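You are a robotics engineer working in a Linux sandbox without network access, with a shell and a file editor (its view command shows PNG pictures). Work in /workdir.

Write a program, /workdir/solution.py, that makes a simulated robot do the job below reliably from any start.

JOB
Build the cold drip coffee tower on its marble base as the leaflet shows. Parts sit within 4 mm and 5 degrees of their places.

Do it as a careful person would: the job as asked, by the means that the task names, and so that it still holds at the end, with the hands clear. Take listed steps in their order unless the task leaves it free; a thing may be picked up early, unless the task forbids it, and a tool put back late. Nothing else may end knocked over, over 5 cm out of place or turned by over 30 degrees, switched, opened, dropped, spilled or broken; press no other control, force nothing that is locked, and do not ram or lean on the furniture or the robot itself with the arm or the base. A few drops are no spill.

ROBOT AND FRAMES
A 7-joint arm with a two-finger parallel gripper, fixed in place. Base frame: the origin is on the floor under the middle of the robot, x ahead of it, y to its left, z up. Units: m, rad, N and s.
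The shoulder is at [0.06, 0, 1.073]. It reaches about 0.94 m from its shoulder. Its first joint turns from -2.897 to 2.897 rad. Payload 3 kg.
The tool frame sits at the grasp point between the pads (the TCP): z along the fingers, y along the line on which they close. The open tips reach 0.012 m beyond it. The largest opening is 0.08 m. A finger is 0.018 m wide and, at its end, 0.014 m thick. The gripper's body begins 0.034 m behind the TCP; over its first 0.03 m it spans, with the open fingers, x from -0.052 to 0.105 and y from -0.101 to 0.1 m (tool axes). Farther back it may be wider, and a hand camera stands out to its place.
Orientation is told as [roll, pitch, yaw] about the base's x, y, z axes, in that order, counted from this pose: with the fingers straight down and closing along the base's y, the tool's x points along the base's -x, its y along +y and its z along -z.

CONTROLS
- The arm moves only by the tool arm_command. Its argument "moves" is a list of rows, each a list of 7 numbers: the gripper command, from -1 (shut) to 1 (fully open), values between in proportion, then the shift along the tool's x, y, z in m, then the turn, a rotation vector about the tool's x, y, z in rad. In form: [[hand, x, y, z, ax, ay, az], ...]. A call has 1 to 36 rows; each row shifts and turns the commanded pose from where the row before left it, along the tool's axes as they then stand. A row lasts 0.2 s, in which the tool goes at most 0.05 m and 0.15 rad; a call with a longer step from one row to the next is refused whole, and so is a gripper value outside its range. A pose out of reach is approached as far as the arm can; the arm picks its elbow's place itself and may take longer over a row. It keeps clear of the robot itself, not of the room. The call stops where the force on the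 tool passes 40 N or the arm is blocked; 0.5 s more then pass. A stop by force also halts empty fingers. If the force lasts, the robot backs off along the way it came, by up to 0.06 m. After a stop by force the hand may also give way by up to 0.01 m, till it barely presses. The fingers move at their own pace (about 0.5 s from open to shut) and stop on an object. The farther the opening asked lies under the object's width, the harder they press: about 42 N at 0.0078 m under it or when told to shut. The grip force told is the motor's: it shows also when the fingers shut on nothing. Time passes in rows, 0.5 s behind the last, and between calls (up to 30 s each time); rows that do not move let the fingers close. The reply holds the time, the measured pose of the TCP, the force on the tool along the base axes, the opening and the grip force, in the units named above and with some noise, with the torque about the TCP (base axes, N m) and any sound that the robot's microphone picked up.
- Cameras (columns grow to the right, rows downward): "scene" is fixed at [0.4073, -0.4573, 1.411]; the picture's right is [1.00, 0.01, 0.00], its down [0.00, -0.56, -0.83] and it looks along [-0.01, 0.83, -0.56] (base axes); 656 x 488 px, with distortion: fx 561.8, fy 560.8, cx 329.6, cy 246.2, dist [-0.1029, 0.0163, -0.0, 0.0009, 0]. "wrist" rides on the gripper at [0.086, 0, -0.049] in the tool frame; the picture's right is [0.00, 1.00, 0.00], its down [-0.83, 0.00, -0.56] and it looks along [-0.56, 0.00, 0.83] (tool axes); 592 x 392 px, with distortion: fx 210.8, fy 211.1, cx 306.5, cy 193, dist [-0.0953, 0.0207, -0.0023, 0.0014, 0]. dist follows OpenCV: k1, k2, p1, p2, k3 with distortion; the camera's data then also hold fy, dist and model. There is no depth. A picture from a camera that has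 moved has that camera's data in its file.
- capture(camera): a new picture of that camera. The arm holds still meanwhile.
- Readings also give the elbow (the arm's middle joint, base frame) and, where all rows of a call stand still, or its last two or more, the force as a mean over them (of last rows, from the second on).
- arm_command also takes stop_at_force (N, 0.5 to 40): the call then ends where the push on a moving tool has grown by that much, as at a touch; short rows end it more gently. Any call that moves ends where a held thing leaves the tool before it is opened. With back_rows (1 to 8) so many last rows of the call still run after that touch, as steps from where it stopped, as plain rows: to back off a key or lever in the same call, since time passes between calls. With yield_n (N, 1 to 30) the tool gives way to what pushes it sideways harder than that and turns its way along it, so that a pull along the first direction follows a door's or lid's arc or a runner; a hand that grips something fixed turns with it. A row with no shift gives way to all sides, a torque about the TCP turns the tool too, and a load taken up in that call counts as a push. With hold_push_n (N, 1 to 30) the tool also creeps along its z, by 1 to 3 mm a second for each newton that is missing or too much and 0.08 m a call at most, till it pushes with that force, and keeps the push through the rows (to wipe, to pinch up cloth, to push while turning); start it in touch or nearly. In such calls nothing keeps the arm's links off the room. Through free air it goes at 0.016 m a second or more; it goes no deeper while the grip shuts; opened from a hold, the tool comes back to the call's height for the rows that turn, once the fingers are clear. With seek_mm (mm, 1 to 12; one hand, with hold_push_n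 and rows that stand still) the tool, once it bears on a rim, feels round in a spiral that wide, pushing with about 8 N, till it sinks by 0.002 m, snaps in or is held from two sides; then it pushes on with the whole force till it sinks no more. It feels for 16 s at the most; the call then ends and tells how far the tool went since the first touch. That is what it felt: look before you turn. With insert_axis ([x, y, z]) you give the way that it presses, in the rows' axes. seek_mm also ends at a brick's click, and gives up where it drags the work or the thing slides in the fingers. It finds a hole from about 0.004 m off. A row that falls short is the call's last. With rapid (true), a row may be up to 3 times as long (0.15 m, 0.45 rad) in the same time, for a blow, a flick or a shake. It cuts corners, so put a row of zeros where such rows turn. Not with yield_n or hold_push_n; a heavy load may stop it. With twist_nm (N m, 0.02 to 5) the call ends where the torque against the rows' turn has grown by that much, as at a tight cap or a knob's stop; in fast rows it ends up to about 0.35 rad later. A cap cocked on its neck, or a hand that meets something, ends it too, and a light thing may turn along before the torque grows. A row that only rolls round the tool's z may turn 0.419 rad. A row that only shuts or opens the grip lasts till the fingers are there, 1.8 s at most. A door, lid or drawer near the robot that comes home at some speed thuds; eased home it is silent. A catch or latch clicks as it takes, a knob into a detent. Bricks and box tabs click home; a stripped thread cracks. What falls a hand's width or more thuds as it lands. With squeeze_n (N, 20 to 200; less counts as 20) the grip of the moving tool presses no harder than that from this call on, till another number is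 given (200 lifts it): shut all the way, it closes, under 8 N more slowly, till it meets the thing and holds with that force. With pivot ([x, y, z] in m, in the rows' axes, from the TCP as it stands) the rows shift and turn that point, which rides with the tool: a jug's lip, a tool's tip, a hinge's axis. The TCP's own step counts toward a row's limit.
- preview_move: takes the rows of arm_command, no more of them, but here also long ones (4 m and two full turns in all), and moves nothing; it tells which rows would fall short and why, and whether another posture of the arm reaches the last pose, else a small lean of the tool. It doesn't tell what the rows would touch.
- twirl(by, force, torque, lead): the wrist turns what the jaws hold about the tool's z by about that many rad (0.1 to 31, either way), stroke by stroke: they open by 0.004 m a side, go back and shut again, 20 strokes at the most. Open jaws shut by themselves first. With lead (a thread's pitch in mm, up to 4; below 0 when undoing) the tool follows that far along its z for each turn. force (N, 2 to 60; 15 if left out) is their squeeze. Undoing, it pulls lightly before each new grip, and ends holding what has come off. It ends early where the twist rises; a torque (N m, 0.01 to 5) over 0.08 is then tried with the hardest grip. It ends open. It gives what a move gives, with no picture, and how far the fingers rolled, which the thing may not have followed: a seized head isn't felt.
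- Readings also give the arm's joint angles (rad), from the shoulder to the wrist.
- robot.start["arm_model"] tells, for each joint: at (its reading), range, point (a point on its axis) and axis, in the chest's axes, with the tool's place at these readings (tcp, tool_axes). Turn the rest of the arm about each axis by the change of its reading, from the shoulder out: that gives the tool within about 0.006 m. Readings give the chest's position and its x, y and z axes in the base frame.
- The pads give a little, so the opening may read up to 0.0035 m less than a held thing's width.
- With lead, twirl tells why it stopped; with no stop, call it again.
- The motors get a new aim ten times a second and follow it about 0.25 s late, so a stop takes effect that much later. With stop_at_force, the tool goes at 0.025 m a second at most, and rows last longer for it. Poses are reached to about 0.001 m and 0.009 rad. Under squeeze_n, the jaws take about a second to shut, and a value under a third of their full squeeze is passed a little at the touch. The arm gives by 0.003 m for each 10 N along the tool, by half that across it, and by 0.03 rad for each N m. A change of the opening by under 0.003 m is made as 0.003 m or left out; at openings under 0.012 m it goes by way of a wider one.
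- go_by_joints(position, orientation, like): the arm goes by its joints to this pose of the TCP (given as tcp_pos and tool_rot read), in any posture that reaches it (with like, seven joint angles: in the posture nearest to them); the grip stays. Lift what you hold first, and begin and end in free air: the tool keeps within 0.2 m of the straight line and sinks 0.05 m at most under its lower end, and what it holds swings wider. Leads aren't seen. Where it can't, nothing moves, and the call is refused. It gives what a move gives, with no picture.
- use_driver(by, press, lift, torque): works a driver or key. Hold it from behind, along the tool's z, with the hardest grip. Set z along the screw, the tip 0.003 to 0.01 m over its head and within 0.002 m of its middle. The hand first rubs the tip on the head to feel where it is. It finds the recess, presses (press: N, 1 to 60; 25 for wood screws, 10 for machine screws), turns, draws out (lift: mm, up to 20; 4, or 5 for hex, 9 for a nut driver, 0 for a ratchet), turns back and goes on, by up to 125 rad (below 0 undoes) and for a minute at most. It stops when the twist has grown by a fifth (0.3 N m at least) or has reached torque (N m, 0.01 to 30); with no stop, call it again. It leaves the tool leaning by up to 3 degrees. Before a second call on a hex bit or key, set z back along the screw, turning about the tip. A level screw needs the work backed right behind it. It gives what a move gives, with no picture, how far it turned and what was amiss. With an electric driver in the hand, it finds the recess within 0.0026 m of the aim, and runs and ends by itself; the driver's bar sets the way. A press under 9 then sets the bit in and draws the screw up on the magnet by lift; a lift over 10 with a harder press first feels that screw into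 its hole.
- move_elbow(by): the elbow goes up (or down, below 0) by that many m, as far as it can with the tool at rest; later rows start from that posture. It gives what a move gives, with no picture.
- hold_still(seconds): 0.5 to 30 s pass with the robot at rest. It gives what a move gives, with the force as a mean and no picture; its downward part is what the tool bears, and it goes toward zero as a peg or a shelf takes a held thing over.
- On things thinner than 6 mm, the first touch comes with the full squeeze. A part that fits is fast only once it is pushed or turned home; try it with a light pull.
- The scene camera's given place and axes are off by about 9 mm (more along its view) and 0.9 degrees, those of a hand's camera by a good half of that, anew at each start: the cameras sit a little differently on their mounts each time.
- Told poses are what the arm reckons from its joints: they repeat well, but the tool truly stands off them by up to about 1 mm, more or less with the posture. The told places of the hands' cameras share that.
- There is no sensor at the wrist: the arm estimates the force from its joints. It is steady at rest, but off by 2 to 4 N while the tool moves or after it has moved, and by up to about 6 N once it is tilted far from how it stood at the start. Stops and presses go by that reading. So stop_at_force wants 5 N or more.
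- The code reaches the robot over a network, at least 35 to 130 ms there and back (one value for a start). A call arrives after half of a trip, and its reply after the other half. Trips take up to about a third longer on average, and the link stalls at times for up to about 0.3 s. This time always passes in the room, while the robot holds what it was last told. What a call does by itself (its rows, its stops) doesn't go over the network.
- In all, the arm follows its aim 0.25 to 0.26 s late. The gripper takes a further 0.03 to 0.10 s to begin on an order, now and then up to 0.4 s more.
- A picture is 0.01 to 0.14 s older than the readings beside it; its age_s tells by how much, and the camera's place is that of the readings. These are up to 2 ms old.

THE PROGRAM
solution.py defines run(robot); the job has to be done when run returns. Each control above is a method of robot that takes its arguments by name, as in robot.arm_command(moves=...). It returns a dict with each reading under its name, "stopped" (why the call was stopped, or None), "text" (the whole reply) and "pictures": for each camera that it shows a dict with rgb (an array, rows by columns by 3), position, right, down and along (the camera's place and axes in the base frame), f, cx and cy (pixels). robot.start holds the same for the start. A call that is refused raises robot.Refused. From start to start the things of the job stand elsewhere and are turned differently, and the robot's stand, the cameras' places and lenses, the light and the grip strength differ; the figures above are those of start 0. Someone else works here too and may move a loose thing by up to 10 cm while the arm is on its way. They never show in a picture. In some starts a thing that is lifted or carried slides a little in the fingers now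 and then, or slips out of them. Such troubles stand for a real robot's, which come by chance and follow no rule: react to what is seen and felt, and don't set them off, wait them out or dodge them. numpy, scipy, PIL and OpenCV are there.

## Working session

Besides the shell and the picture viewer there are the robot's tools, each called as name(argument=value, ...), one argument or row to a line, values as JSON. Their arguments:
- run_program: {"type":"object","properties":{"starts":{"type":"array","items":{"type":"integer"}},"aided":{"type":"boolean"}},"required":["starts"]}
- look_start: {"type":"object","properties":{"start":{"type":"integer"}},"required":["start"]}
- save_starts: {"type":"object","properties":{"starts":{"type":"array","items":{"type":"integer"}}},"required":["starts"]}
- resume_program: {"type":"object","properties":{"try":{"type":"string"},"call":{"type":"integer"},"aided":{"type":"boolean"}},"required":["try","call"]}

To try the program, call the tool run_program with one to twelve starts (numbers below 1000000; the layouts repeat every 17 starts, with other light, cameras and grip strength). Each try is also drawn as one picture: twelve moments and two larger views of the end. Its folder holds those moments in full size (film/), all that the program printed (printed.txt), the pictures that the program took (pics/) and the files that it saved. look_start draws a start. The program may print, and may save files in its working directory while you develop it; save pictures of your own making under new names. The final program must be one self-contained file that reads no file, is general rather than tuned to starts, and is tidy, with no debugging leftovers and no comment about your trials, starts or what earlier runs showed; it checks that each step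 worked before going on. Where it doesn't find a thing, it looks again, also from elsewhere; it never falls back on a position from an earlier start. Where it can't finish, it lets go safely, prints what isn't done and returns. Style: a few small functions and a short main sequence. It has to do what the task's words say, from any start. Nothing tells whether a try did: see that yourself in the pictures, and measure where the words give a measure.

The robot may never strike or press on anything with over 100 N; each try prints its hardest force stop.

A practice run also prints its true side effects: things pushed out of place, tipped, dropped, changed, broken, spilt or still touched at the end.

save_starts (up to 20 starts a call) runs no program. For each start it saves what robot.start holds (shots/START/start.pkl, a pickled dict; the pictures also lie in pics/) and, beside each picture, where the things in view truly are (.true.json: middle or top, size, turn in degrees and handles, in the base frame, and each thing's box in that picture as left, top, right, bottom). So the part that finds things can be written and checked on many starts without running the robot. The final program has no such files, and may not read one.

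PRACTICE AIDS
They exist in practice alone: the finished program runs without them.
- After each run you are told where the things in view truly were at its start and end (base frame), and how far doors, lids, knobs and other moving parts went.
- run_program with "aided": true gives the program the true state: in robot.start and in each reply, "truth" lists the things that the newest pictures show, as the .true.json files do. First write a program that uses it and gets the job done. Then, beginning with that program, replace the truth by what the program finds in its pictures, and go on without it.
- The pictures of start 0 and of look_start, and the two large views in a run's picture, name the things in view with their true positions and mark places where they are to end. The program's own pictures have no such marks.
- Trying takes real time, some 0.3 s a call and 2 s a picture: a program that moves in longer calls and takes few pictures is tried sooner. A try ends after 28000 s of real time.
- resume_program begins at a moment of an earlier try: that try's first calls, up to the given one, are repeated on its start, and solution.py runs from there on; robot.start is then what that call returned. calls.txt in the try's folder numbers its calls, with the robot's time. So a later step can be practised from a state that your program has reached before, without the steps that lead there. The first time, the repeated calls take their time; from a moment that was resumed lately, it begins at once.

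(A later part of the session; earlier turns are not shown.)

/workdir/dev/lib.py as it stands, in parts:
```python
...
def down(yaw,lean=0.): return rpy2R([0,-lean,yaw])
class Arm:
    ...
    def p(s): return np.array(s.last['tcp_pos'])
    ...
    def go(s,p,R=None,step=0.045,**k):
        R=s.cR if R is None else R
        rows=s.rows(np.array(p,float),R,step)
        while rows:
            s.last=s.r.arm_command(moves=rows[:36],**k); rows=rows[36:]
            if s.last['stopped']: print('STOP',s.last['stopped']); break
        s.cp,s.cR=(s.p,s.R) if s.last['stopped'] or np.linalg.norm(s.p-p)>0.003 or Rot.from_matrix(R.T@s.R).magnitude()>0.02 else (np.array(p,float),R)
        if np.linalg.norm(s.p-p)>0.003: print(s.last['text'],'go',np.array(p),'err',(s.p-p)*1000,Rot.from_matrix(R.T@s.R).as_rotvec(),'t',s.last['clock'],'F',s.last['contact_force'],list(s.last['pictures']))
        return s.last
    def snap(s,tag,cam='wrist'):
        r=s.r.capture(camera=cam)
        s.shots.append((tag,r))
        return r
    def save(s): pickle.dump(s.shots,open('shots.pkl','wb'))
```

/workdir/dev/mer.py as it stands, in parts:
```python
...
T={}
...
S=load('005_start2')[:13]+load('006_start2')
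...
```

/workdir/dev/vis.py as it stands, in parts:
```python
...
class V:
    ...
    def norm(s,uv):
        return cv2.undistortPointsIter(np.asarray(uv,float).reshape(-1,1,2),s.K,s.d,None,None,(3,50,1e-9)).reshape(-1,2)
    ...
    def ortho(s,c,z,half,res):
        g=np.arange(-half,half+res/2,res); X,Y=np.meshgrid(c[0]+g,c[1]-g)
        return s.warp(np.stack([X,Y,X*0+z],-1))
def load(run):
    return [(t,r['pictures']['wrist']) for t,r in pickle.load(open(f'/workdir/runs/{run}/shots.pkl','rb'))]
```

View /workdir/tmp/a.png

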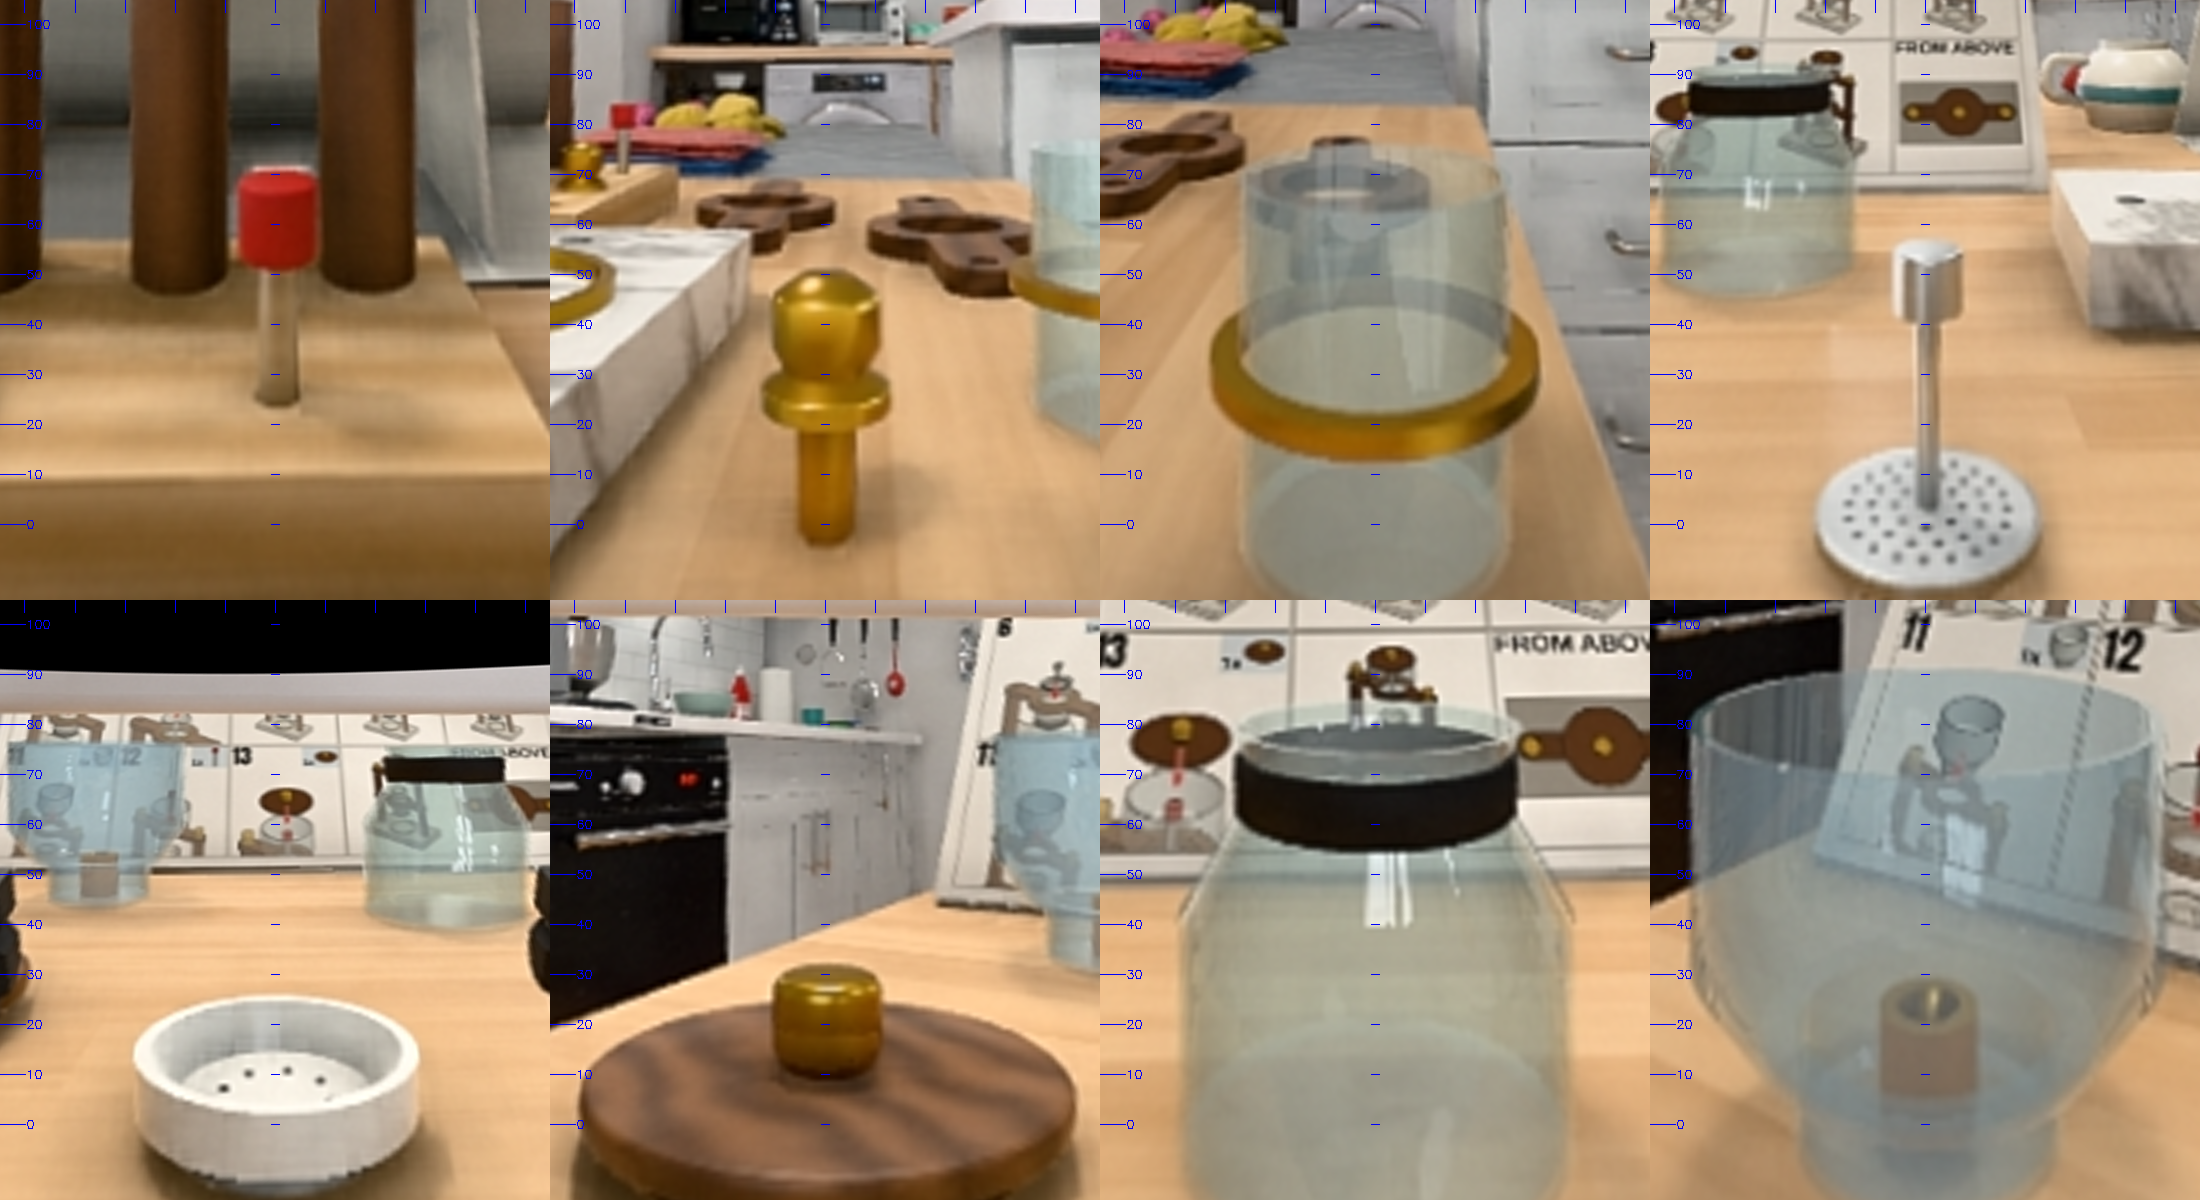

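```bash
cd /workdir/dev; cat > o1.py <<'EOF'
from mer import *
def ort(v,c,z,half,res):
    im=v.ortho(c,z,half,res)[...,::-1].copy(); n=im.shape[0]//2
    for a in np.arange(-0.2,0.2,0.01):
        x=int(n+a/res); cv2.line(im,(x,n-3),(x,n+3),(255,0,0),1); cv2.line(im,(n-3,x),(n+3,x),(255,0,0),1)
    return im
A=[ort(V(S[i][1],cal),T[n][k],z,0.125,0.00025) for i,n,k,z in ((0,'shelf',0,0.752),(8,'base',0,0.768))]
B=[ort(V(S[i][1],cal),T[n][k],z,0.05,0.0002) for i,n,k,z in ((6,'post',0,0.878),(15,'cup',0,0.812),(18,'dish',0,0.758),(27,'bowl',0,0.765))]
cv2.imwrite('../tmp/a.png',np.vstack([np.hstack(A)[:,:2000],np.hstack(B)[:,:2000]]))
EOF
python3 o1.py
```

```text
(no output)
```

View /workdir/tmp/a.png

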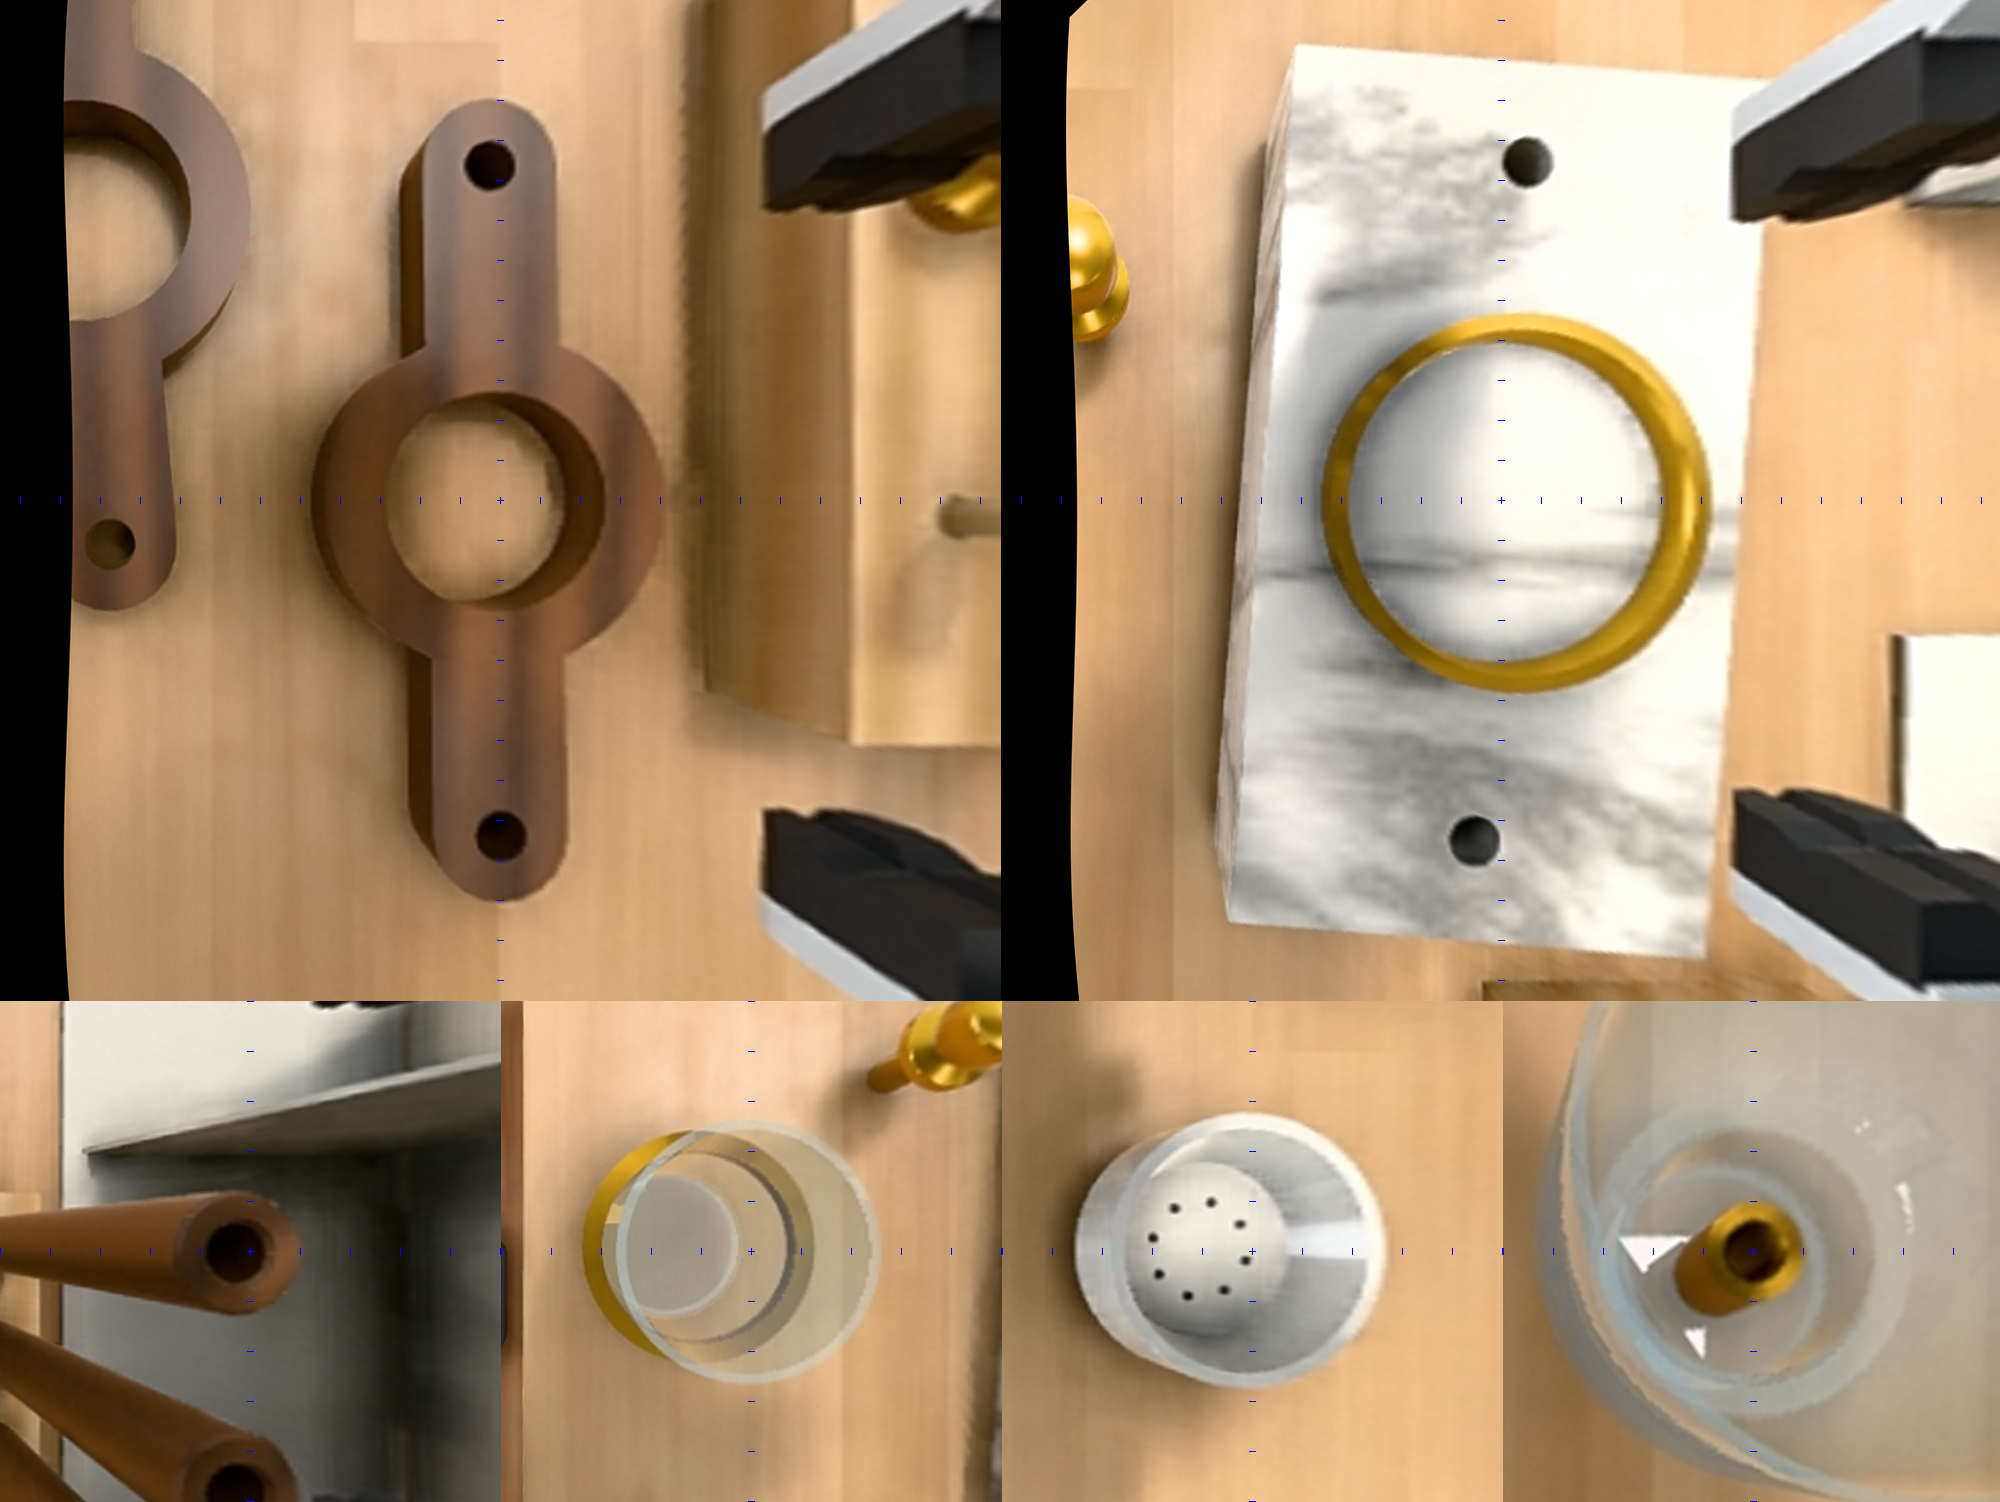

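```bash
cd /workdir; cat > solution.py <<'EOF'
import sys,os
sys.path.insert(0,'/workdir/dev')
from lib import *
def run(robot):
    a=Arm(robot)
    T={}
    for t in robot.start['truth']: T.setdefault(t['name'].split()[-1],[]).append(t)
    def rep(tag): print(tag,a.p,a.last['contact_force'],a.last['ft_torque'],a.last['gripper_width'],a.last['grip_force'],a.last['stopped'],[k for k in a.last if 'sound' in k or 'hear' in k])
    def grip(w,**k):
        a.g=w/0.04-1; a.last=robot.arm_command(moves=[[a.g,0,0,0,0,0,0]],**k)
    def truth(n):
        r=a.snap(n+' truth')
        print('   ',[(t['name'].split()[-1],t['centre'],t['foot_top_z'],t['tilt']) for t in r['truth'] if np.linalg.norm(np.array(t['centre'][:2])-B[:2])<0.1])
    b=T['base'][0]; B=np.array(b['centre']); by=np.radians(b['yaw']); u=np.array([np.cos(by),np.sin(by),0])
    top=[0.95]
    def job(n,i,gz,yaw,opening,target,foot,pyaw,off=0,rel=None):
        t=T[n][i]; c=np.array(t['centre'])
        r=a.snap('pre')
        for q in r['truth']:
            if q['name']==t['name'] and np.linalg.norm(np.array(q['centre'])-c)<0.01: c=np.array(q['centre'])
        R=down(yaw); p=np.array([c[0],c[1],t['foot_top_z'][0]+gz])+R[:,1]*off
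        a.go([*a.cp[:2],top[0]]); a.g=opening/0.04-1; a.go([*p[:2],top[0]],R); a.go([*p[:2],t['foot_top_z'][1]+0.03]); a.snap(n+' above')
        a.go(p,stop_at_force=8); a.snap(n+' at'); grip(0,squeeze_n=30); rep(n+' grip'); a.snap(n+' gripped')
        a.go(p+[0,0,0.04],step=0.01); rep(n+' lifted'); a.snap(n+' held')
        h=max(top[0]+gz,foot+gz+0.05)
        a.go([*p[:2],h]); R=down(pyaw); q=np.array([*target[:2],foot+gz])+R[:,1]*off
        a.go([*q[:2],h],R,step=0.03); a.snap(n+' over'); a.go(q+[0,0,0.035]); a.snap(n+' near')
        a.go(q-[0,0,0.004],stop_at_force=7); rep(n+' down'); print('   short',(a.p[2]-q[2])*1000)
        if a.p[2]-q[2]>0.006:
            a.last=robot.arm_command(moves=[[a.g,0,0,0,0,0,0]]*5,hold_push_n=10,seek_mm=4); print(a.last['text']); a.cp,a.cR=a.p,a.R; print('   short',(a.p[2]-q[2])*1000)
        a.snap(n+' down')
        grip(rel or opening); rep(n+' rel'); a.go(a.cp+[0,0,0.05],step=0.01); a.g=1; a.go(a.cp+[0,0,0.01]); truth(n)
    Y=by+np.pi/2
    job('carafe',0,0.068,0,0.08,B,0.77,Y)
    job('post',0,0.122,0.6,0.042,B+u*0.085,0.746,Y)
    job('post',1,0.122,0.6,0.042,B-u*0.085,0.746,Y)
    job('shelf',0,0.0135,np.radians(T['shelf'][0]['yaw']),0.04,B,0.882,by,off=0.035)
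    top[0]=1.0
    job('cup',0,0.06,0,0.08,B,0.862,Y)
    job('disc',0,0.059,0,0.04,B,0.866,Y,rel=0.018)
    job('dish',0,0.016,0,0.08,B,0.93,Y)
    a.save()
    job('post',2,0.122,0.6,0.042,B+u*0.085,0.87,Y)
    top[0]=1.06
    job('post',3,0.122,0.6,0.042,B-u*0.085,0.87,Y)
    job('shelf',1,0.0135,np.radians(T['shelf'][1]['yaw']),0.04,B,1.006,by,off=0.035)
    top[0]=1.08
    job('finial',1,0.042,0,0.045,B+u*0.085,0.994,Y)
    job('finial',0,0.042,0,0.045,B-u*0.085,0.994,Y)
    a.save()
    job('bowl',0,0.072,0.6,0.03,B,1.0,-np.pi/2+Y,off=0.045)
    top[0]=1.12
    job('needle',0,0.064,0,0.04,B,1.004,Y,rel=0.028)
    job('lid',0,0.027,0.5,0.05,B,1.08,Y)
    a.go([0.4,0.1,1.17]);truth('end')
    a.save()
EOF
```

```text
(no output)
```

run_program(
  starts=[2],
  aided=true,
)

```text
start 2: the program ran to its end; ended at 368 s after 336 calls; force stops 2, the hardest at 217 N; side effects: dt bowl broken; picture: runs/007_start2/film.png
truly, at the start (base frame, m): marble tower base middle [0.563, 0.122, 0.758], turned -94.0 degrees; walnut post middle [0.657, -0.055, 0.81], turned -90.0 degrees; walnut post middle [0.657, -0.105, 0.81], turned -90.0 degrees; walnut post middle [0.657, -0.155, 0.81], turned -90.0 degrees; walnut post middle [0.657, -0.205, 0.81], turned -90.0 degrees; walnut ring shelf middle [0.513, -0.177, 0.746], turned -89.0 degrees; brass finial middle [0.457, 0.176, 0.766], turned -62.0 degrees; walnut ring shelf middle [0.408, -0.104, 0.746], turned -85.0 degrees; brass finial middle [0.603, -0.105, 0.768], turned -90.0 degrees; small glass carafe middle [0.577, 0.354, 0.781], turned 77.0 degrees; glass grounds cup middle [0.378, 0.116, 0.776], turned -145.0 degrees; steel filter disc middle [0.413, 0.291, 0.768], turned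 -94.0 degrees; white drip dish middle [0.383, 0.439, 0.749], turned 166.0 degrees; glass water bowl middle [0.617, 0.529, 0.782], turned -146.0 degrees; red valve needle middle [0.603, -0.18, 0.775], turned -90.0 degrees; walnut tower lid middle [0.442, 0.558, 0.756], turned -81.0 degrees
truly, at the end (base frame, m): marble tower base middle [0.563, 0.122, 0.758], turned -94.0 degrees; walnut post middle [0.556, 0.037, 0.812], turned -129.0 degrees; walnut post middle [0.569, 0.207, 0.812], turned -128.0 degrees; walnut post middle [0.556, 0.037, 0.931], turned -125.0 degrees; walnut post middle [0.569, 0.207, 0.931], turned -127.0 degrees; walnut ring shelf middle [0.513, -0.177, 0.746], turned -89.0 degrees; brass finial middle [0.687, 0.353, 0.753], turned -179.0 degrees; walnut ring shelf middle [0.697, 0.111, 0.762], turned -150.0 degrees; brass finial middle [0.702, -0.002, 0.753], turned 105.0 degrees; small glass carafe middle [0.563, 0.122, 0.811], turned 73.0 degrees; glass grounds cup middle [0.389, 0.442, 0.793], turned -149.0 degrees; steel filter disc middle [0.569, 0.125, 0.802], turned -73.0 degrees; white drip dish middle [0.384, 0.441, 0.749], turned 167.0 degrees; glass water bowl middle [-6.547, -10.344, -59.958], turned 111.0 degrees; red valve needle middle [0.365, 0.044, 0.746], turned -65.0 degrees; walnut tower lid middle [0.564, 0.121, 0.868], turned -111.0 degrees
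ne []
   short -4.9000000000001265
bowl rel [0.608  0.1179 1.0674] [0.1, -0.1, 0.2] [0.11, 0.08, 0.16] 0.03 0.1 None ['heard']
    [('base', [0.563, 0.122, 0.758], [0.74, 0.776], 0), ('post', [0.556, 0.037, 0.812], [0.744, 0.88], 0), ('post', [0.569, 0.207, 0.812], [0.744, 0.88], 0), ('post', [0.556, 0.037, 0.931], [0.863, 0.999], 0), ('post', [0.569, 0.207, 0.931], [0.863, 0.999], 0), ('carafe', [0.563, 0.122, 0.811], [0.77, 0.852], 0), ('disc', [0.569, 0.124, 0.802], [0.774, 0.831], 0)]
needle grip [ 0.6025 -0.1802  0.8019] [0.7, -0.5, 0.6] [0.14, -0.04, 0.36] 0.0156 28.1 None []
needle lifted [ 0.6023 -0.1801  0.8427] [0.8, 1.1, -1.1] [-0.13, -0.08, 0.02] 0.0156 28.6 None []
needle down [0.5632 0.1221 1.062 ] [1.3, 0.3, -0.1] [-0.12, -0.03, 0.34] 0.0156 28.2 None []
   short -6.000000000000005
needle rel [0.5631 0.122  1.0619] [0.4, 0.3, 0.1] [-0.18, -0.05, 0.34] 0.0277 0.1 None ['heard']
    [('base', [0.563, 0.122, 0.758], [0.74, 0.776], 0), ('post', [0.556, 0.037, 0.812], [0.744, 0.88], 0), ('post', [0.569, 0.207, 0.812], [0.744, 0.88], 0), ('post', [0.556, 0.037, 0.931], [0.863, 0.999], 0), ('post', [0.569, 0.207, 0.931], [0.863, 0.999], 0), ('carafe', [0.563, 0.122, 0.811], [0.77, 0.852], 0), ('disc', [0.569, 0.124, 0.802], [0.774, 0.831], 0)]
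lid grip [0.4407 0.5576 0.7662] [0.4, 0.3, 1.1] [-0.02, -0.23, 0.36] 0.0211 30.9 None []
lid lifted [0.4414 0.5576 0.806 ] [0.6, -0.2, -3.2] [-0.05, 0.03, 0.12] 0.0211 29.7 None []
lid down [0.5636 0.1218 1.1003] [-0.1, -0.3, 0.9] [0.0, -0.16, 0.52] 0.0211 30.0 None []
   short -6.699999999999928
lid rel [0.5636 0.1218 1.1005] [-0.1, -0.2, 1.6] [0.0, -0.16, 0.52] 0.0499 0.0 None ['heard']
    [('base', [0.563, 0.122, 0.758], [0.74, 0.776], 0), ('post', [0.556, 0.037, 0.812], [0.744, 0.88], 0), ('post', [0.569, 0.207, 0.812], [0.744, 0.88], 0), ('post', [0.556, 0.037, 0.931], [0.863, 0.999], 0), ('post', [0.569, 0.207, 0.931], [0.863, 0.999], 0), ('carafe', [0.563, 0.122, 0.811], [0.77, 0.852], 0), ('disc', [0.569, 0.125, 0.802], [0.774, 0.831], 0), ('lid', [0.564, 0.121, 0.868], [0.852, 0.884], 0)]
    [('base', [0.563, 0.122, 0.758], [0.74, 0.776], 0), ('post', [0.556, 0.037, 0.812], [0.744, 0.88], 0), ('post', [0.569, 0.207, 0.812], [0.744, 0.88], 0), ('post', [0.556, 0.037, 0.931], [0.863, 0.999], 0), ('post', [0.569, 0.207, 0.931], [0.863, 0.999], 0), ('carafe', [0.563, 0.122, 0.811], [0.77, 0.852], 0), ('disc', [0.569, 0.125, 0.802], [0.774, 0.831], 0), ('lid', [0.564, 0.121, 0.868], [0.852, 0.884], 0)]
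```

```bash
cd /workdir; grep -v "^    \[" runs/007_start2/printed.txt | cut -c1-220 | head -120
```

```text
carafe grip [0.5776 0.3548 0.8131] [-2.2, -1.1, 9.7] [-0.07, 0.05, -0.06] 0.0573 25.7 None []
carafe lifted [0.5769 0.3547 0.8486] [0.3, 0.2, -2.1] [-0.15, -0.01, -0.07] 0.0542 30.4 None []
STOP stopped in row 1: the force on the tool changed by as much as was asked; the commanded pose now lies on the row's line, as far along as the tool got
clock: 19.4
tcp_pos: [0.5631, 0.1223, 0.8467]
tool_rot: [0.0, 0.0, -0.072]
contact_force: [-0.2, -1.0, -0.3]
ft_torque: [0.1, -0.07, 0.19]
gripper_width: 0.0542
grip_force: 30.1
joint angles: [0.026, 0.307, 0.201, 2.337, -0.126, 0.506, 0.4]
elbow: [0.2319, 0.021, 1.35]
joints allow a turn about the tool's z of: [2.443, -4.712]
chest position: [0.0002, 0.0, 1.073]
chest axes: [[1.0, 0.0, 0.0], [0.0, 1.0, 0.0], [0.0, 0.0, 1.0]]
stopped in row 1: the force on the tool changed by as much as was asked; the commanded pose now lies on the row's line, as far along as the tool got go [0.563 0.122 0.834] err [ 0.1  0.3 12.7] [0.     0.     0.0022] t 19
carafe down [0.5631 0.1223 0.8467] [-0.2, -1.0, -0.3] [0.1, -0.07, 0.19] 0.0542 30.1 stopped in row 1: the force on the tool changed by as much as was asked; the commanded pose now lies on the row's line, as far along as
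   short 8.69999999999993
clock: 26.8
tcp_pos: [0.5623, 0.1199, 0.8472]
tool_rot: [0.019, -0.005, -0.028]
contact_force: [0.9, 1.0, 0.7]
mean force: [-1.06, -1.05, 6.36]
ft_torque: [-0.15, 0.07, 0.3]
gripper_width: 0.0542
grip_force: 30.6
joint angles: [0.002, 0.302, 0.218, 2.349, -0.101, 0.489, 0.326]
elbow: [0.231, 0.018, 1.351]
joints allow a turn about the tool's z of: [2.443, -4.538]
the tool went since the first touch: [-0.001, -0.0024, 0.0006]
chest position: [0.0002, 0.0, 1.073]
chest axes: [[1.0, -0.0001, 0.0], [0.0001, 1.0, 0.0], [0.0, 0.0, 1.0]]
stopped in row 5: it sank and bears again, or is held from two sides; the commanded pose is now the measured one
   short 9.199999999999875
carafe rel [0.5624 0.1198 0.8472] [1.2, -0.1, 0.6] [0.05, -0.06, 0.34] 0.08 0.0 None []
post grip [ 0.6568 -0.0553  0.8639] [-0.1, 0.4, 1.2] [-0.1, -0.21, 0.37] 0.0254 30.5 None []
post lifted [ 0.6572 -0.055   0.9036] [0.3, 0.8, -1.2] [-0.16, -0.15, 0.23] 0.0254 30.3 None []
STOP stopped in row 1: the force on the tool changed by as much as was asked; the commanded pose now lies on the row's line, as far along as the tool got
post down [0.5568 0.0366 0.8658] [0.3, -0.1, 0.4] [-0.27, -0.19, 0.33] 0.0254 30.1 stopped in row 1: the force on the tool changed by as much as was asked; the commanded pose now lies on the row's line, as far along as t
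   short -2.1999999999999797
post rel [0.5568 0.0366 0.8657] [0.3, -0.1, -0.4] [-0.28, -0.18, 0.34] 0.0413 0.0 None []
post grip [ 0.6574 -0.1046  0.8633] [0.3, 1.3, -0.8] [-0.29, -0.23, 0.1] 0.0257 28.8 None []
post lifted [ 0.6568 -0.1045  0.9045] [0.6, -0.6, -1.0] [-0.1, -0.04, -0.05] 0.0257 29.7 None []
STOP stopped in row 1: the force on the tool changed by as much as was asked; the commanded pose now lies on the row's line, as far along as the tool got
post down [0.5692 0.2068 0.8654] [-0.4, -0.9, 1.9] [0.06, -0.16, 0.18] 0.0254 29.2 stopped in row 1: the force on the tool changed by as much as was asked; the commanded pose now lies on the row's line, as far along as t
   short -2.6000000000000467
post rel [0.5692 0.2068 0.8654] [-0.7, -0.8, 1.3] [0.05, -0.12, 0.19] 0.0413 0.1 None []
STOP stopped in row 1: the force on the tool changed by as much as was asked; the commanded pose now lies on the row's line, as far along as the tool got
clock: 76.4
tcp_pos: [0.5468, -0.1767, 0.78]
tool_rot: [0.002, -0.003, -1.552]
contact_force: [1.1, 1.4, 1.7]
ft_torque: [-0.18, -0.15, 0.2]
gripper_width: 0.0394
grip_force: 0.0
joint angles: [-0.365, 0.471, 0.014, 2.311, -0.023, 0.356, 1.22]
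elbow: [0.2632, -0.0759, 1.317]
joints allow a turn about the tool's z of: [1.571, -5.585]
chest position: [0.0002, 0.0, 1.073]
chest axes: [[1.0, 0.0, 0.0], [0.0, 1.0, 0.0], [0.0, 0.0, 1.0]]
stopped in row 1: the force on the tool changed by as much as was asked; the commanded pose now lies on the row's line, as far along as the tool got go [ 0.548  -0.1764  0.7535] err [-1.1947 -0.3108 26.5   ] [-0.002  -0.
shelf grip [ 0.5467 -0.1767  0.7799] [1.5, 1.3, 1.3] [-0.15, -0.14, 0.19] 0.0 13.6 None []
shelf lifted [ 0.548  -0.1765  0.7935] [0.0, 0.3, 0.2] [-0.18, -0.07, 0.14] 0.0 13.6 None []
shelf down [0.5986 0.1195 0.8903] [1.6, -1.1, 2.0] [0.06, 0.12, -0.01] 0.0 13.2 None []
   short -5.199999999999982
shelf rel [0.5986 0.1196 0.8914] [1.4, -1.4, 0.8] [0.12, 0.13, 0.09] 0.0402 0.1 None []
cup grip [0.3788 0.1166 0.7993] [0.3, 0.6, 1.0] [-0.01, -0.13, 0.15] 0.0538 30.7 None []
cup lifted [0.3788 0.1168 0.8396] [0.8, 1.2, 0.1] [-0.12, -0.05, 0.1] 0.0538 30.7 None []
cup down [0.5647 0.1224 0.9175] [0.7, 1.5, -1.4] [-0.11, 0.06, 0.25] 0.0538 30.3 None []
   short -4.4999999999999485
cup rel [0.5647 0.1223 0.9173] [0.7, 1.5, -0.6] [-0.12, 0.05, 0.27] 0.0796 0.1 None []
disc grip [0.4143 0.2917 0.7986] [0.1, -0.7, 0.0] [0.03, 0.01, 0.37] 0.0125 30.7 None []
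disc lifted [0.414  0.2915 0.8389] [0.5, 0.4, -1.0] [-0.07, -0.09, 0.12] 0.0129 30.0 None []
STOP stopped in row 1: the force on the tool changed by as much as was asked; the commanded pose now lies on the row's line, as far along as the tool got
clock: 126.9
tcp_pos: [0.5645, 0.1227, 0.9379]
tool_rot: [0.0, 0.002, -0.07]
contact_force: [-0.8, 1.8, 1.0]
ft_torque: [-0.25, -0.16, 0.09]
gripper_width: 0.0125
grip_force: 29.2
joint angles: [0.096, 0.108, 0.143, 2.313, -0.021, 0.724, 0.321]
elbow: [0.174, 0.023, 1.378]
joints allow a turn about the tool's z of: [1.745, -4.014]
chest position: [0.0001, 0.0, 1.073]
chest axes: [[1.0, 0.0, 0.0001], [0.0, 1.0, 0.0], [-0.0001, 0.0, 1.0]]
stopped in row 1: the force on the tool changed by as much as was asked; the commanded pose now lies on the row's line, as far along as the tool got go [0.563 0.122 0.921] err [ 1.5  0.7 16.9] [-0.      0.002   0.0002] t
disc down [0.5645 0.1227 0.9379] [-0.8, 1.8, 1.0] [-0.25, -0.16, 0.09] 0.0125 29.2 stopped in row 1: the force on the tool changed by as much as was asked; the commanded pose now lies on the row's line, as far along as t
   short 12.899999999999912
clock: 130.4
tcp_pos: [0.565, 0.1236, 0.9182]
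tool_rot: [0.019, -0.007, -0.077]
contact_force: [0.2, -0.6, 1.3]
mean force: [0.25, 0.74, 4.92]
ft_torque: [0.08, -0.09, 0.0]
gripper_width: 0.0129
grip_force: 30.9
joint angles: [0.093, 0.143, 0.143, 2.332, -0.007, 0.656, 0.316]
elbow: [0.184, 0.0229, 1.3742]
joints allow a turn about the tool's z of: [1.745, -4.014]
the tool went since the first touch: [-0.0003, 0.0006, -0.0189]
chest position: [0.0002, 0.0, 1.073]
chest axes: [[1.0, 0.0, 0.0], [0.0, 1.0, 0.0], [0.0, 0.0, 1.0]]
stopped in row 5: it sank and bears again, or is held from two sides; the commanded pose is now the measured one
   short -6.800000000000028
disc rel [0.5649 0.1235 0.9184] [-0.1, -1.3, 1.0] [0.04, -0.14, 0.1] 0.016 0.0 None []
STOP stopped in row 5: the force on the tool passed its limit at 217 N (the readings are from after the stop); the commanded pose is now the measured one
clock: 139.3
tcp_pos: [0.3832, 0.4388, 0.8244]
tool_rot: [-0.004, 0.005, 0.002]
contact_force: [-0.2, -0.8, -0.2]
ft_torque: [-0.01, -0.03, 0.22]
gripper_width: 0.0183
grip_force: 0.1
joint angles: [0.532, 0.447, 0.38, 2.222, -0.321, 0.531, 1.157]
elbow: [0.2221, 0.131, 1.325]
joints allow a turn about the tool's z of: [1.745, -5.236]
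chest position: [0.0001, -0.0001, 1.073]
chest axes: [[1.0, 0.0, 0.0002], [0.0, 1.0, 0.0001], [-0.0002, -0.0001, 1.0]]
stops so far: 1, the hardest at 217 N
```

View /workdir/runs/007_start2/film.png

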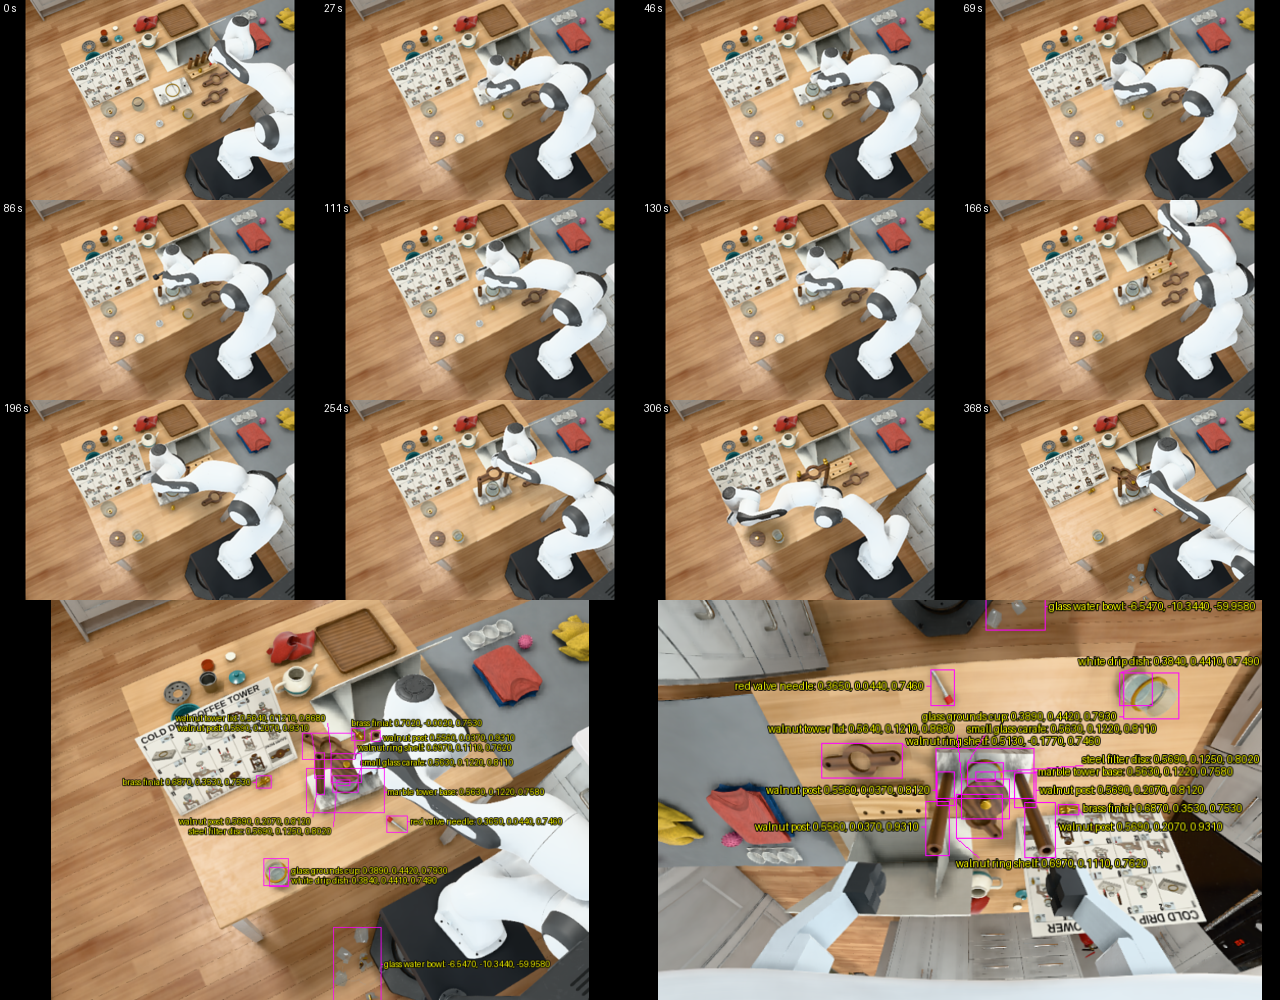

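```bash
cd /workdir; grep -E "^    \[| grip | rel | lifted |short|heard" runs/007_start2/printed.txt | sed -e "s/('base', [^)]*), //" -e "s/('post', [^)]*), //g" | cut -c1-250 | sed -n '16,75p'; python3 -c "
import cv2,numpy as np,pickle
s=pickle.load(open('runs/007_start2/shots.pkl','rb'))
def g(n,k=0): return [r['pictures']['wrist']['rgb'][:,:,::-1] for t,r in s if t==n][k]
ims=[g('carafe held'),g('post held'),g('post near'),g('cup held'),g('disc held'),g('disc down'),g('shelf held',1),g('shelf near',1),g('finial held'),g('bowl held'),g('needle held'),g('lid held')]
cv2.imwrite('tmp/b.png',np.vstack([np.hstack(ims[i:i+3]) for i in (0,3,6,9)]))
"
```

```text
    [('carafe', [0.563, 0.122, 0.811], [0.77, 0.852], 0)]
shelf grip [ 0.5467 -0.1767  0.7799] [1.5, 1.3, 1.3] [-0.15, -0.14, 0.19] 0.0 13.6 None []
shelf lifted [ 0.548  -0.1765  0.7935] [0.0, 0.3, 0.2] [-0.18, -0.07, 0.14] 0.0 13.6 None []
   short -5.199999999999982
shelf rel [0.5986 0.1196 0.8914] [1.4, -1.4, 0.8] [0.12, 0.13, 0.09] 0.0402 0.1 None []
    [('carafe', [0.563, 0.122, 0.811], [0.77, 0.852], 0)]
cup grip [0.3788 0.1166 0.7993] [0.3, 0.6, 1.0] [-0.01, -0.13, 0.15] 0.0538 30.7 None []
cup lifted [0.3788 0.1168 0.8396] [0.8, 1.2, 0.1] [-0.12, -0.05, 0.1] 0.0538 30.7 None []
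   short -4.4999999999999485
cup rel [0.5647 0.1223 0.9173] [0.7, 1.5, -0.6] [-0.12, 0.05, 0.27] 0.0796 0.1 None []
    [('carafe', [0.563, 0.122, 0.811], [0.77, 0.852], 0), ('cup', [0.561, 0.118, 0.886], [0.84, 0.933], 15)]
disc grip [0.4143 0.2917 0.7986] [0.1, -0.7, 0.0] [0.03, 0.01, 0.37] 0.0125 30.7 None []
disc lifted [0.414  0.2915 0.8389] [0.5, 0.4, -1.0] [-0.07, -0.09, 0.12] 0.0129 30.0 None []
   short 12.899999999999912
   short -6.800000000000028
disc rel [0.5649 0.1235 0.9184] [-0.1, -1.3, 1.0] [0.04, -0.14, 0.1] 0.016 0.0 None []
    [('carafe', [0.563, 0.122, 0.811], [0.77, 0.852], 0), ('cup', [0.564, 0.125, 0.947], [0.91, 0.984], 1), ('disc', [0.564, 0.124, 0.943], [0.914, 0.972], 1)]
dish grip [0.384  0.439  0.8247] [1.1, -0.3, 0.7] [0.06, 0.17, 0.25] 0.0121 27.8 None []
dish lifted [0.3881 0.4423 0.8236] [0.3, -0.9, 4.6] [0.0, 0.13, 0.2] 0.0125 28.9 stopped in row 3: the force on the tool passed its limit at 48 N (the readings are from after the stop); the commanded pose is now the measured one []
   short -4.8000000000000265
dish rel [0.5626 0.1221 0.9413] [0.6, 0.2, 0.8] [-0.05, -0.17, 0.33] 0.0796 0.0 None []
    [('carafe', [0.563, 0.122, 0.811], [0.77, 0.852], 0), ('disc', [0.569, 0.124, 0.802], [0.774, 0.831], 0)]
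post grip [ 0.6559 -0.1562  0.8634] [1.8, -0.1, -0.2] [0.12, 0.12, 0.21] 0.0254 29.4 None []
post lifted [ 0.6564 -0.1566  0.9034] [0.2, -0.5, -1.1] [-0.03, -0.2, 0.13] 0.0254 29.7 None []
   short -5.099999999999993
post rel [0.5566 0.0375 0.987 ] [-0.2, -1.1, 0.0] [0.23, 0.12, 0.07] 0.0425 0.1 None []
    [('carafe', [0.563, 0.122, 0.811], [0.77, 0.852], 0), ('disc', [0.569, 0.124, 0.802], [0.774, 0.831], 0)]
post grip [ 0.6563 -0.2053  0.863 ] [1.0, 1.6, 0.4] [-0.28, -0.15, 0.24] 0.0254 30.5 None []
post lifted [ 0.6553 -0.2051  0.9031] [1.0, -0.5, -0.3] [0.07, 0.0, 0.04] 0.0254 29.9 None []
   short -4.9000000000000155
post rel [0.5691 0.2073 0.9872] [0.0, -0.5, 0.3] [-0.05, -0.2, 0.29] 0.0413 0.0 None []
    [('carafe', [0.563, 0.122, 0.811], [0.77, 0.852], 0), ('disc', [0.569, 0.124, 0.802], [0.774, 0.831], 0)]
shelf grip [ 0.4419 -0.1011  0.7526] [1.5, -0.5, -0.2] [0.03, 0.06, 0.03] 0.016 27.7 None []
shelf lifted [ 0.4419 -0.1009  0.7927] [0.3, -1.1, -2.2] [0.19, -0.18, 0.1] 0.016 27.8 None []
   short -4.9000000000001265
shelf rel [0.5978 0.1201 1.0136] [1.1, 0.2, 0.9] [-0.05, -0.08, 0.23] 0.0398 0.0 None []
    [('shelf', [0.563, 0.123, 1.005], [0.999, 1.011], 0), ('carafe', [0.563, 0.122, 0.811], [0.77, 0.852], 0), ('disc', [0.569, 0.124, 0.802], [0.774, 0.831], 0)]
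finial grip [ 0.6019 -0.1048  0.7822] [1.0, -1.3, 0.5] [0.02, -0.04, 0.27] 0.0246 30.0 None []
finial lifted [ 0.602  -0.1053  0.8227] [0.5, 1.4, 0.1] [-0.3, -0.01, -0.06] 0.0246 30.1 None []
   short 14.999999999999902
   short 14.899999999999913
finial rel [0.5576 0.0382 1.0509] [-0.2, 0.1, -0.2] [-0.05, -0.19, 0.01] 0.0452 0.2 None []
    [('shelf', [0.563, 0.125, 1.005], [0.997, 1.014], 3), ('finial', [0.574, 0.045, 1.03], [1.0, 1.061], 23), ('carafe', [0.563, 0.122, 0.811], [0.77, 0.852], 0), ('disc', [0.569, 0.124, 0.802], [0.774, 0.831], 0)]
finial grip [0.4566 0.1763 0.7815] [0.0, 0.8, -1.2] [-0.19, -0.1, 0.26] 0.0246 29.7 None []
finial lifted [0.4564 0.1769 0.8218] [0.1, -1.2, -2.4] [0.05, -0.1, -0.22] 0.0246 30.5 None []
   short 16.499999999999957
   short 16.000000000000014
finial rel [0.5692 0.2086 1.0522] [0.3, -0.5, -0.6] [-0.1, -0.03, -0.04] 0.0445 0.0 None []
    [('finial', [0.572, 0.209, 1.037], [1.01, 1.064], 3), ('shelf', [0.564, 0.125, 1.005], [0.997, 1.014], 3), ('finial', [0.575, 0.044, 1.03], [0.999, 1.061], 25), ('carafe', [0.563, 0.122, 0.811], [0.77, 0.852], 0), ('disc', [0.569, 0.124, 0.802], 
bowl grip [0.59   0.5653 0.8112] [0.1, -0.6, -0.5] [-0.05, -0.2, 0.14] 0.0043 33.6 None []
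bowl lifted [0.59   0.5663 0.8512] [1.1, 0.3, -2.7] [-0.08, -0.06, 0.04] 0.0043 34.1 None []
out of reach, approached as far as the arm can: row 6 (row 6: the arm is stretched; short by 0.032 m and 0.0 rad)
   short -4.9000000000001265
bowl rel [0.608  0.1179 1.0674] [0.1, -0.1, 0.2] [0.11, 0.08, 0.16] 0.03 0.1 None ['heard']
    [('carafe', [0.563, 0.122, 0.811], [0.77, 0.852], 0), ('disc', [0.569, 0.124, 0.802], [0.774, 0.831], 0)]
needle grip [ 0.6025 -0.1802  0.8019] [0.7, -0.5, 0.6] [0.14, -0.04, 0.36] 0.0156 28.1 None []
needle lifted [ 0.6023 -0.1801  0.8427] [0.8, 1.1, -1.1] [-0.13, -0.08, 0.02] 0.0156 28.6 None []
   short -6.000000000000005
needle rel [0.5631 0.122  1.0619] [0.4, 0.3, 0.1] [-0.18, -0.05, 0.34] 0.0277 0.1 None ['heard']
    [('carafe', [0.563, 0.122, 0.811], [0.77, 0.852], 0), ('disc', [0.569, 0.124, 0.802], [0.774, 0.831], 0)]
```

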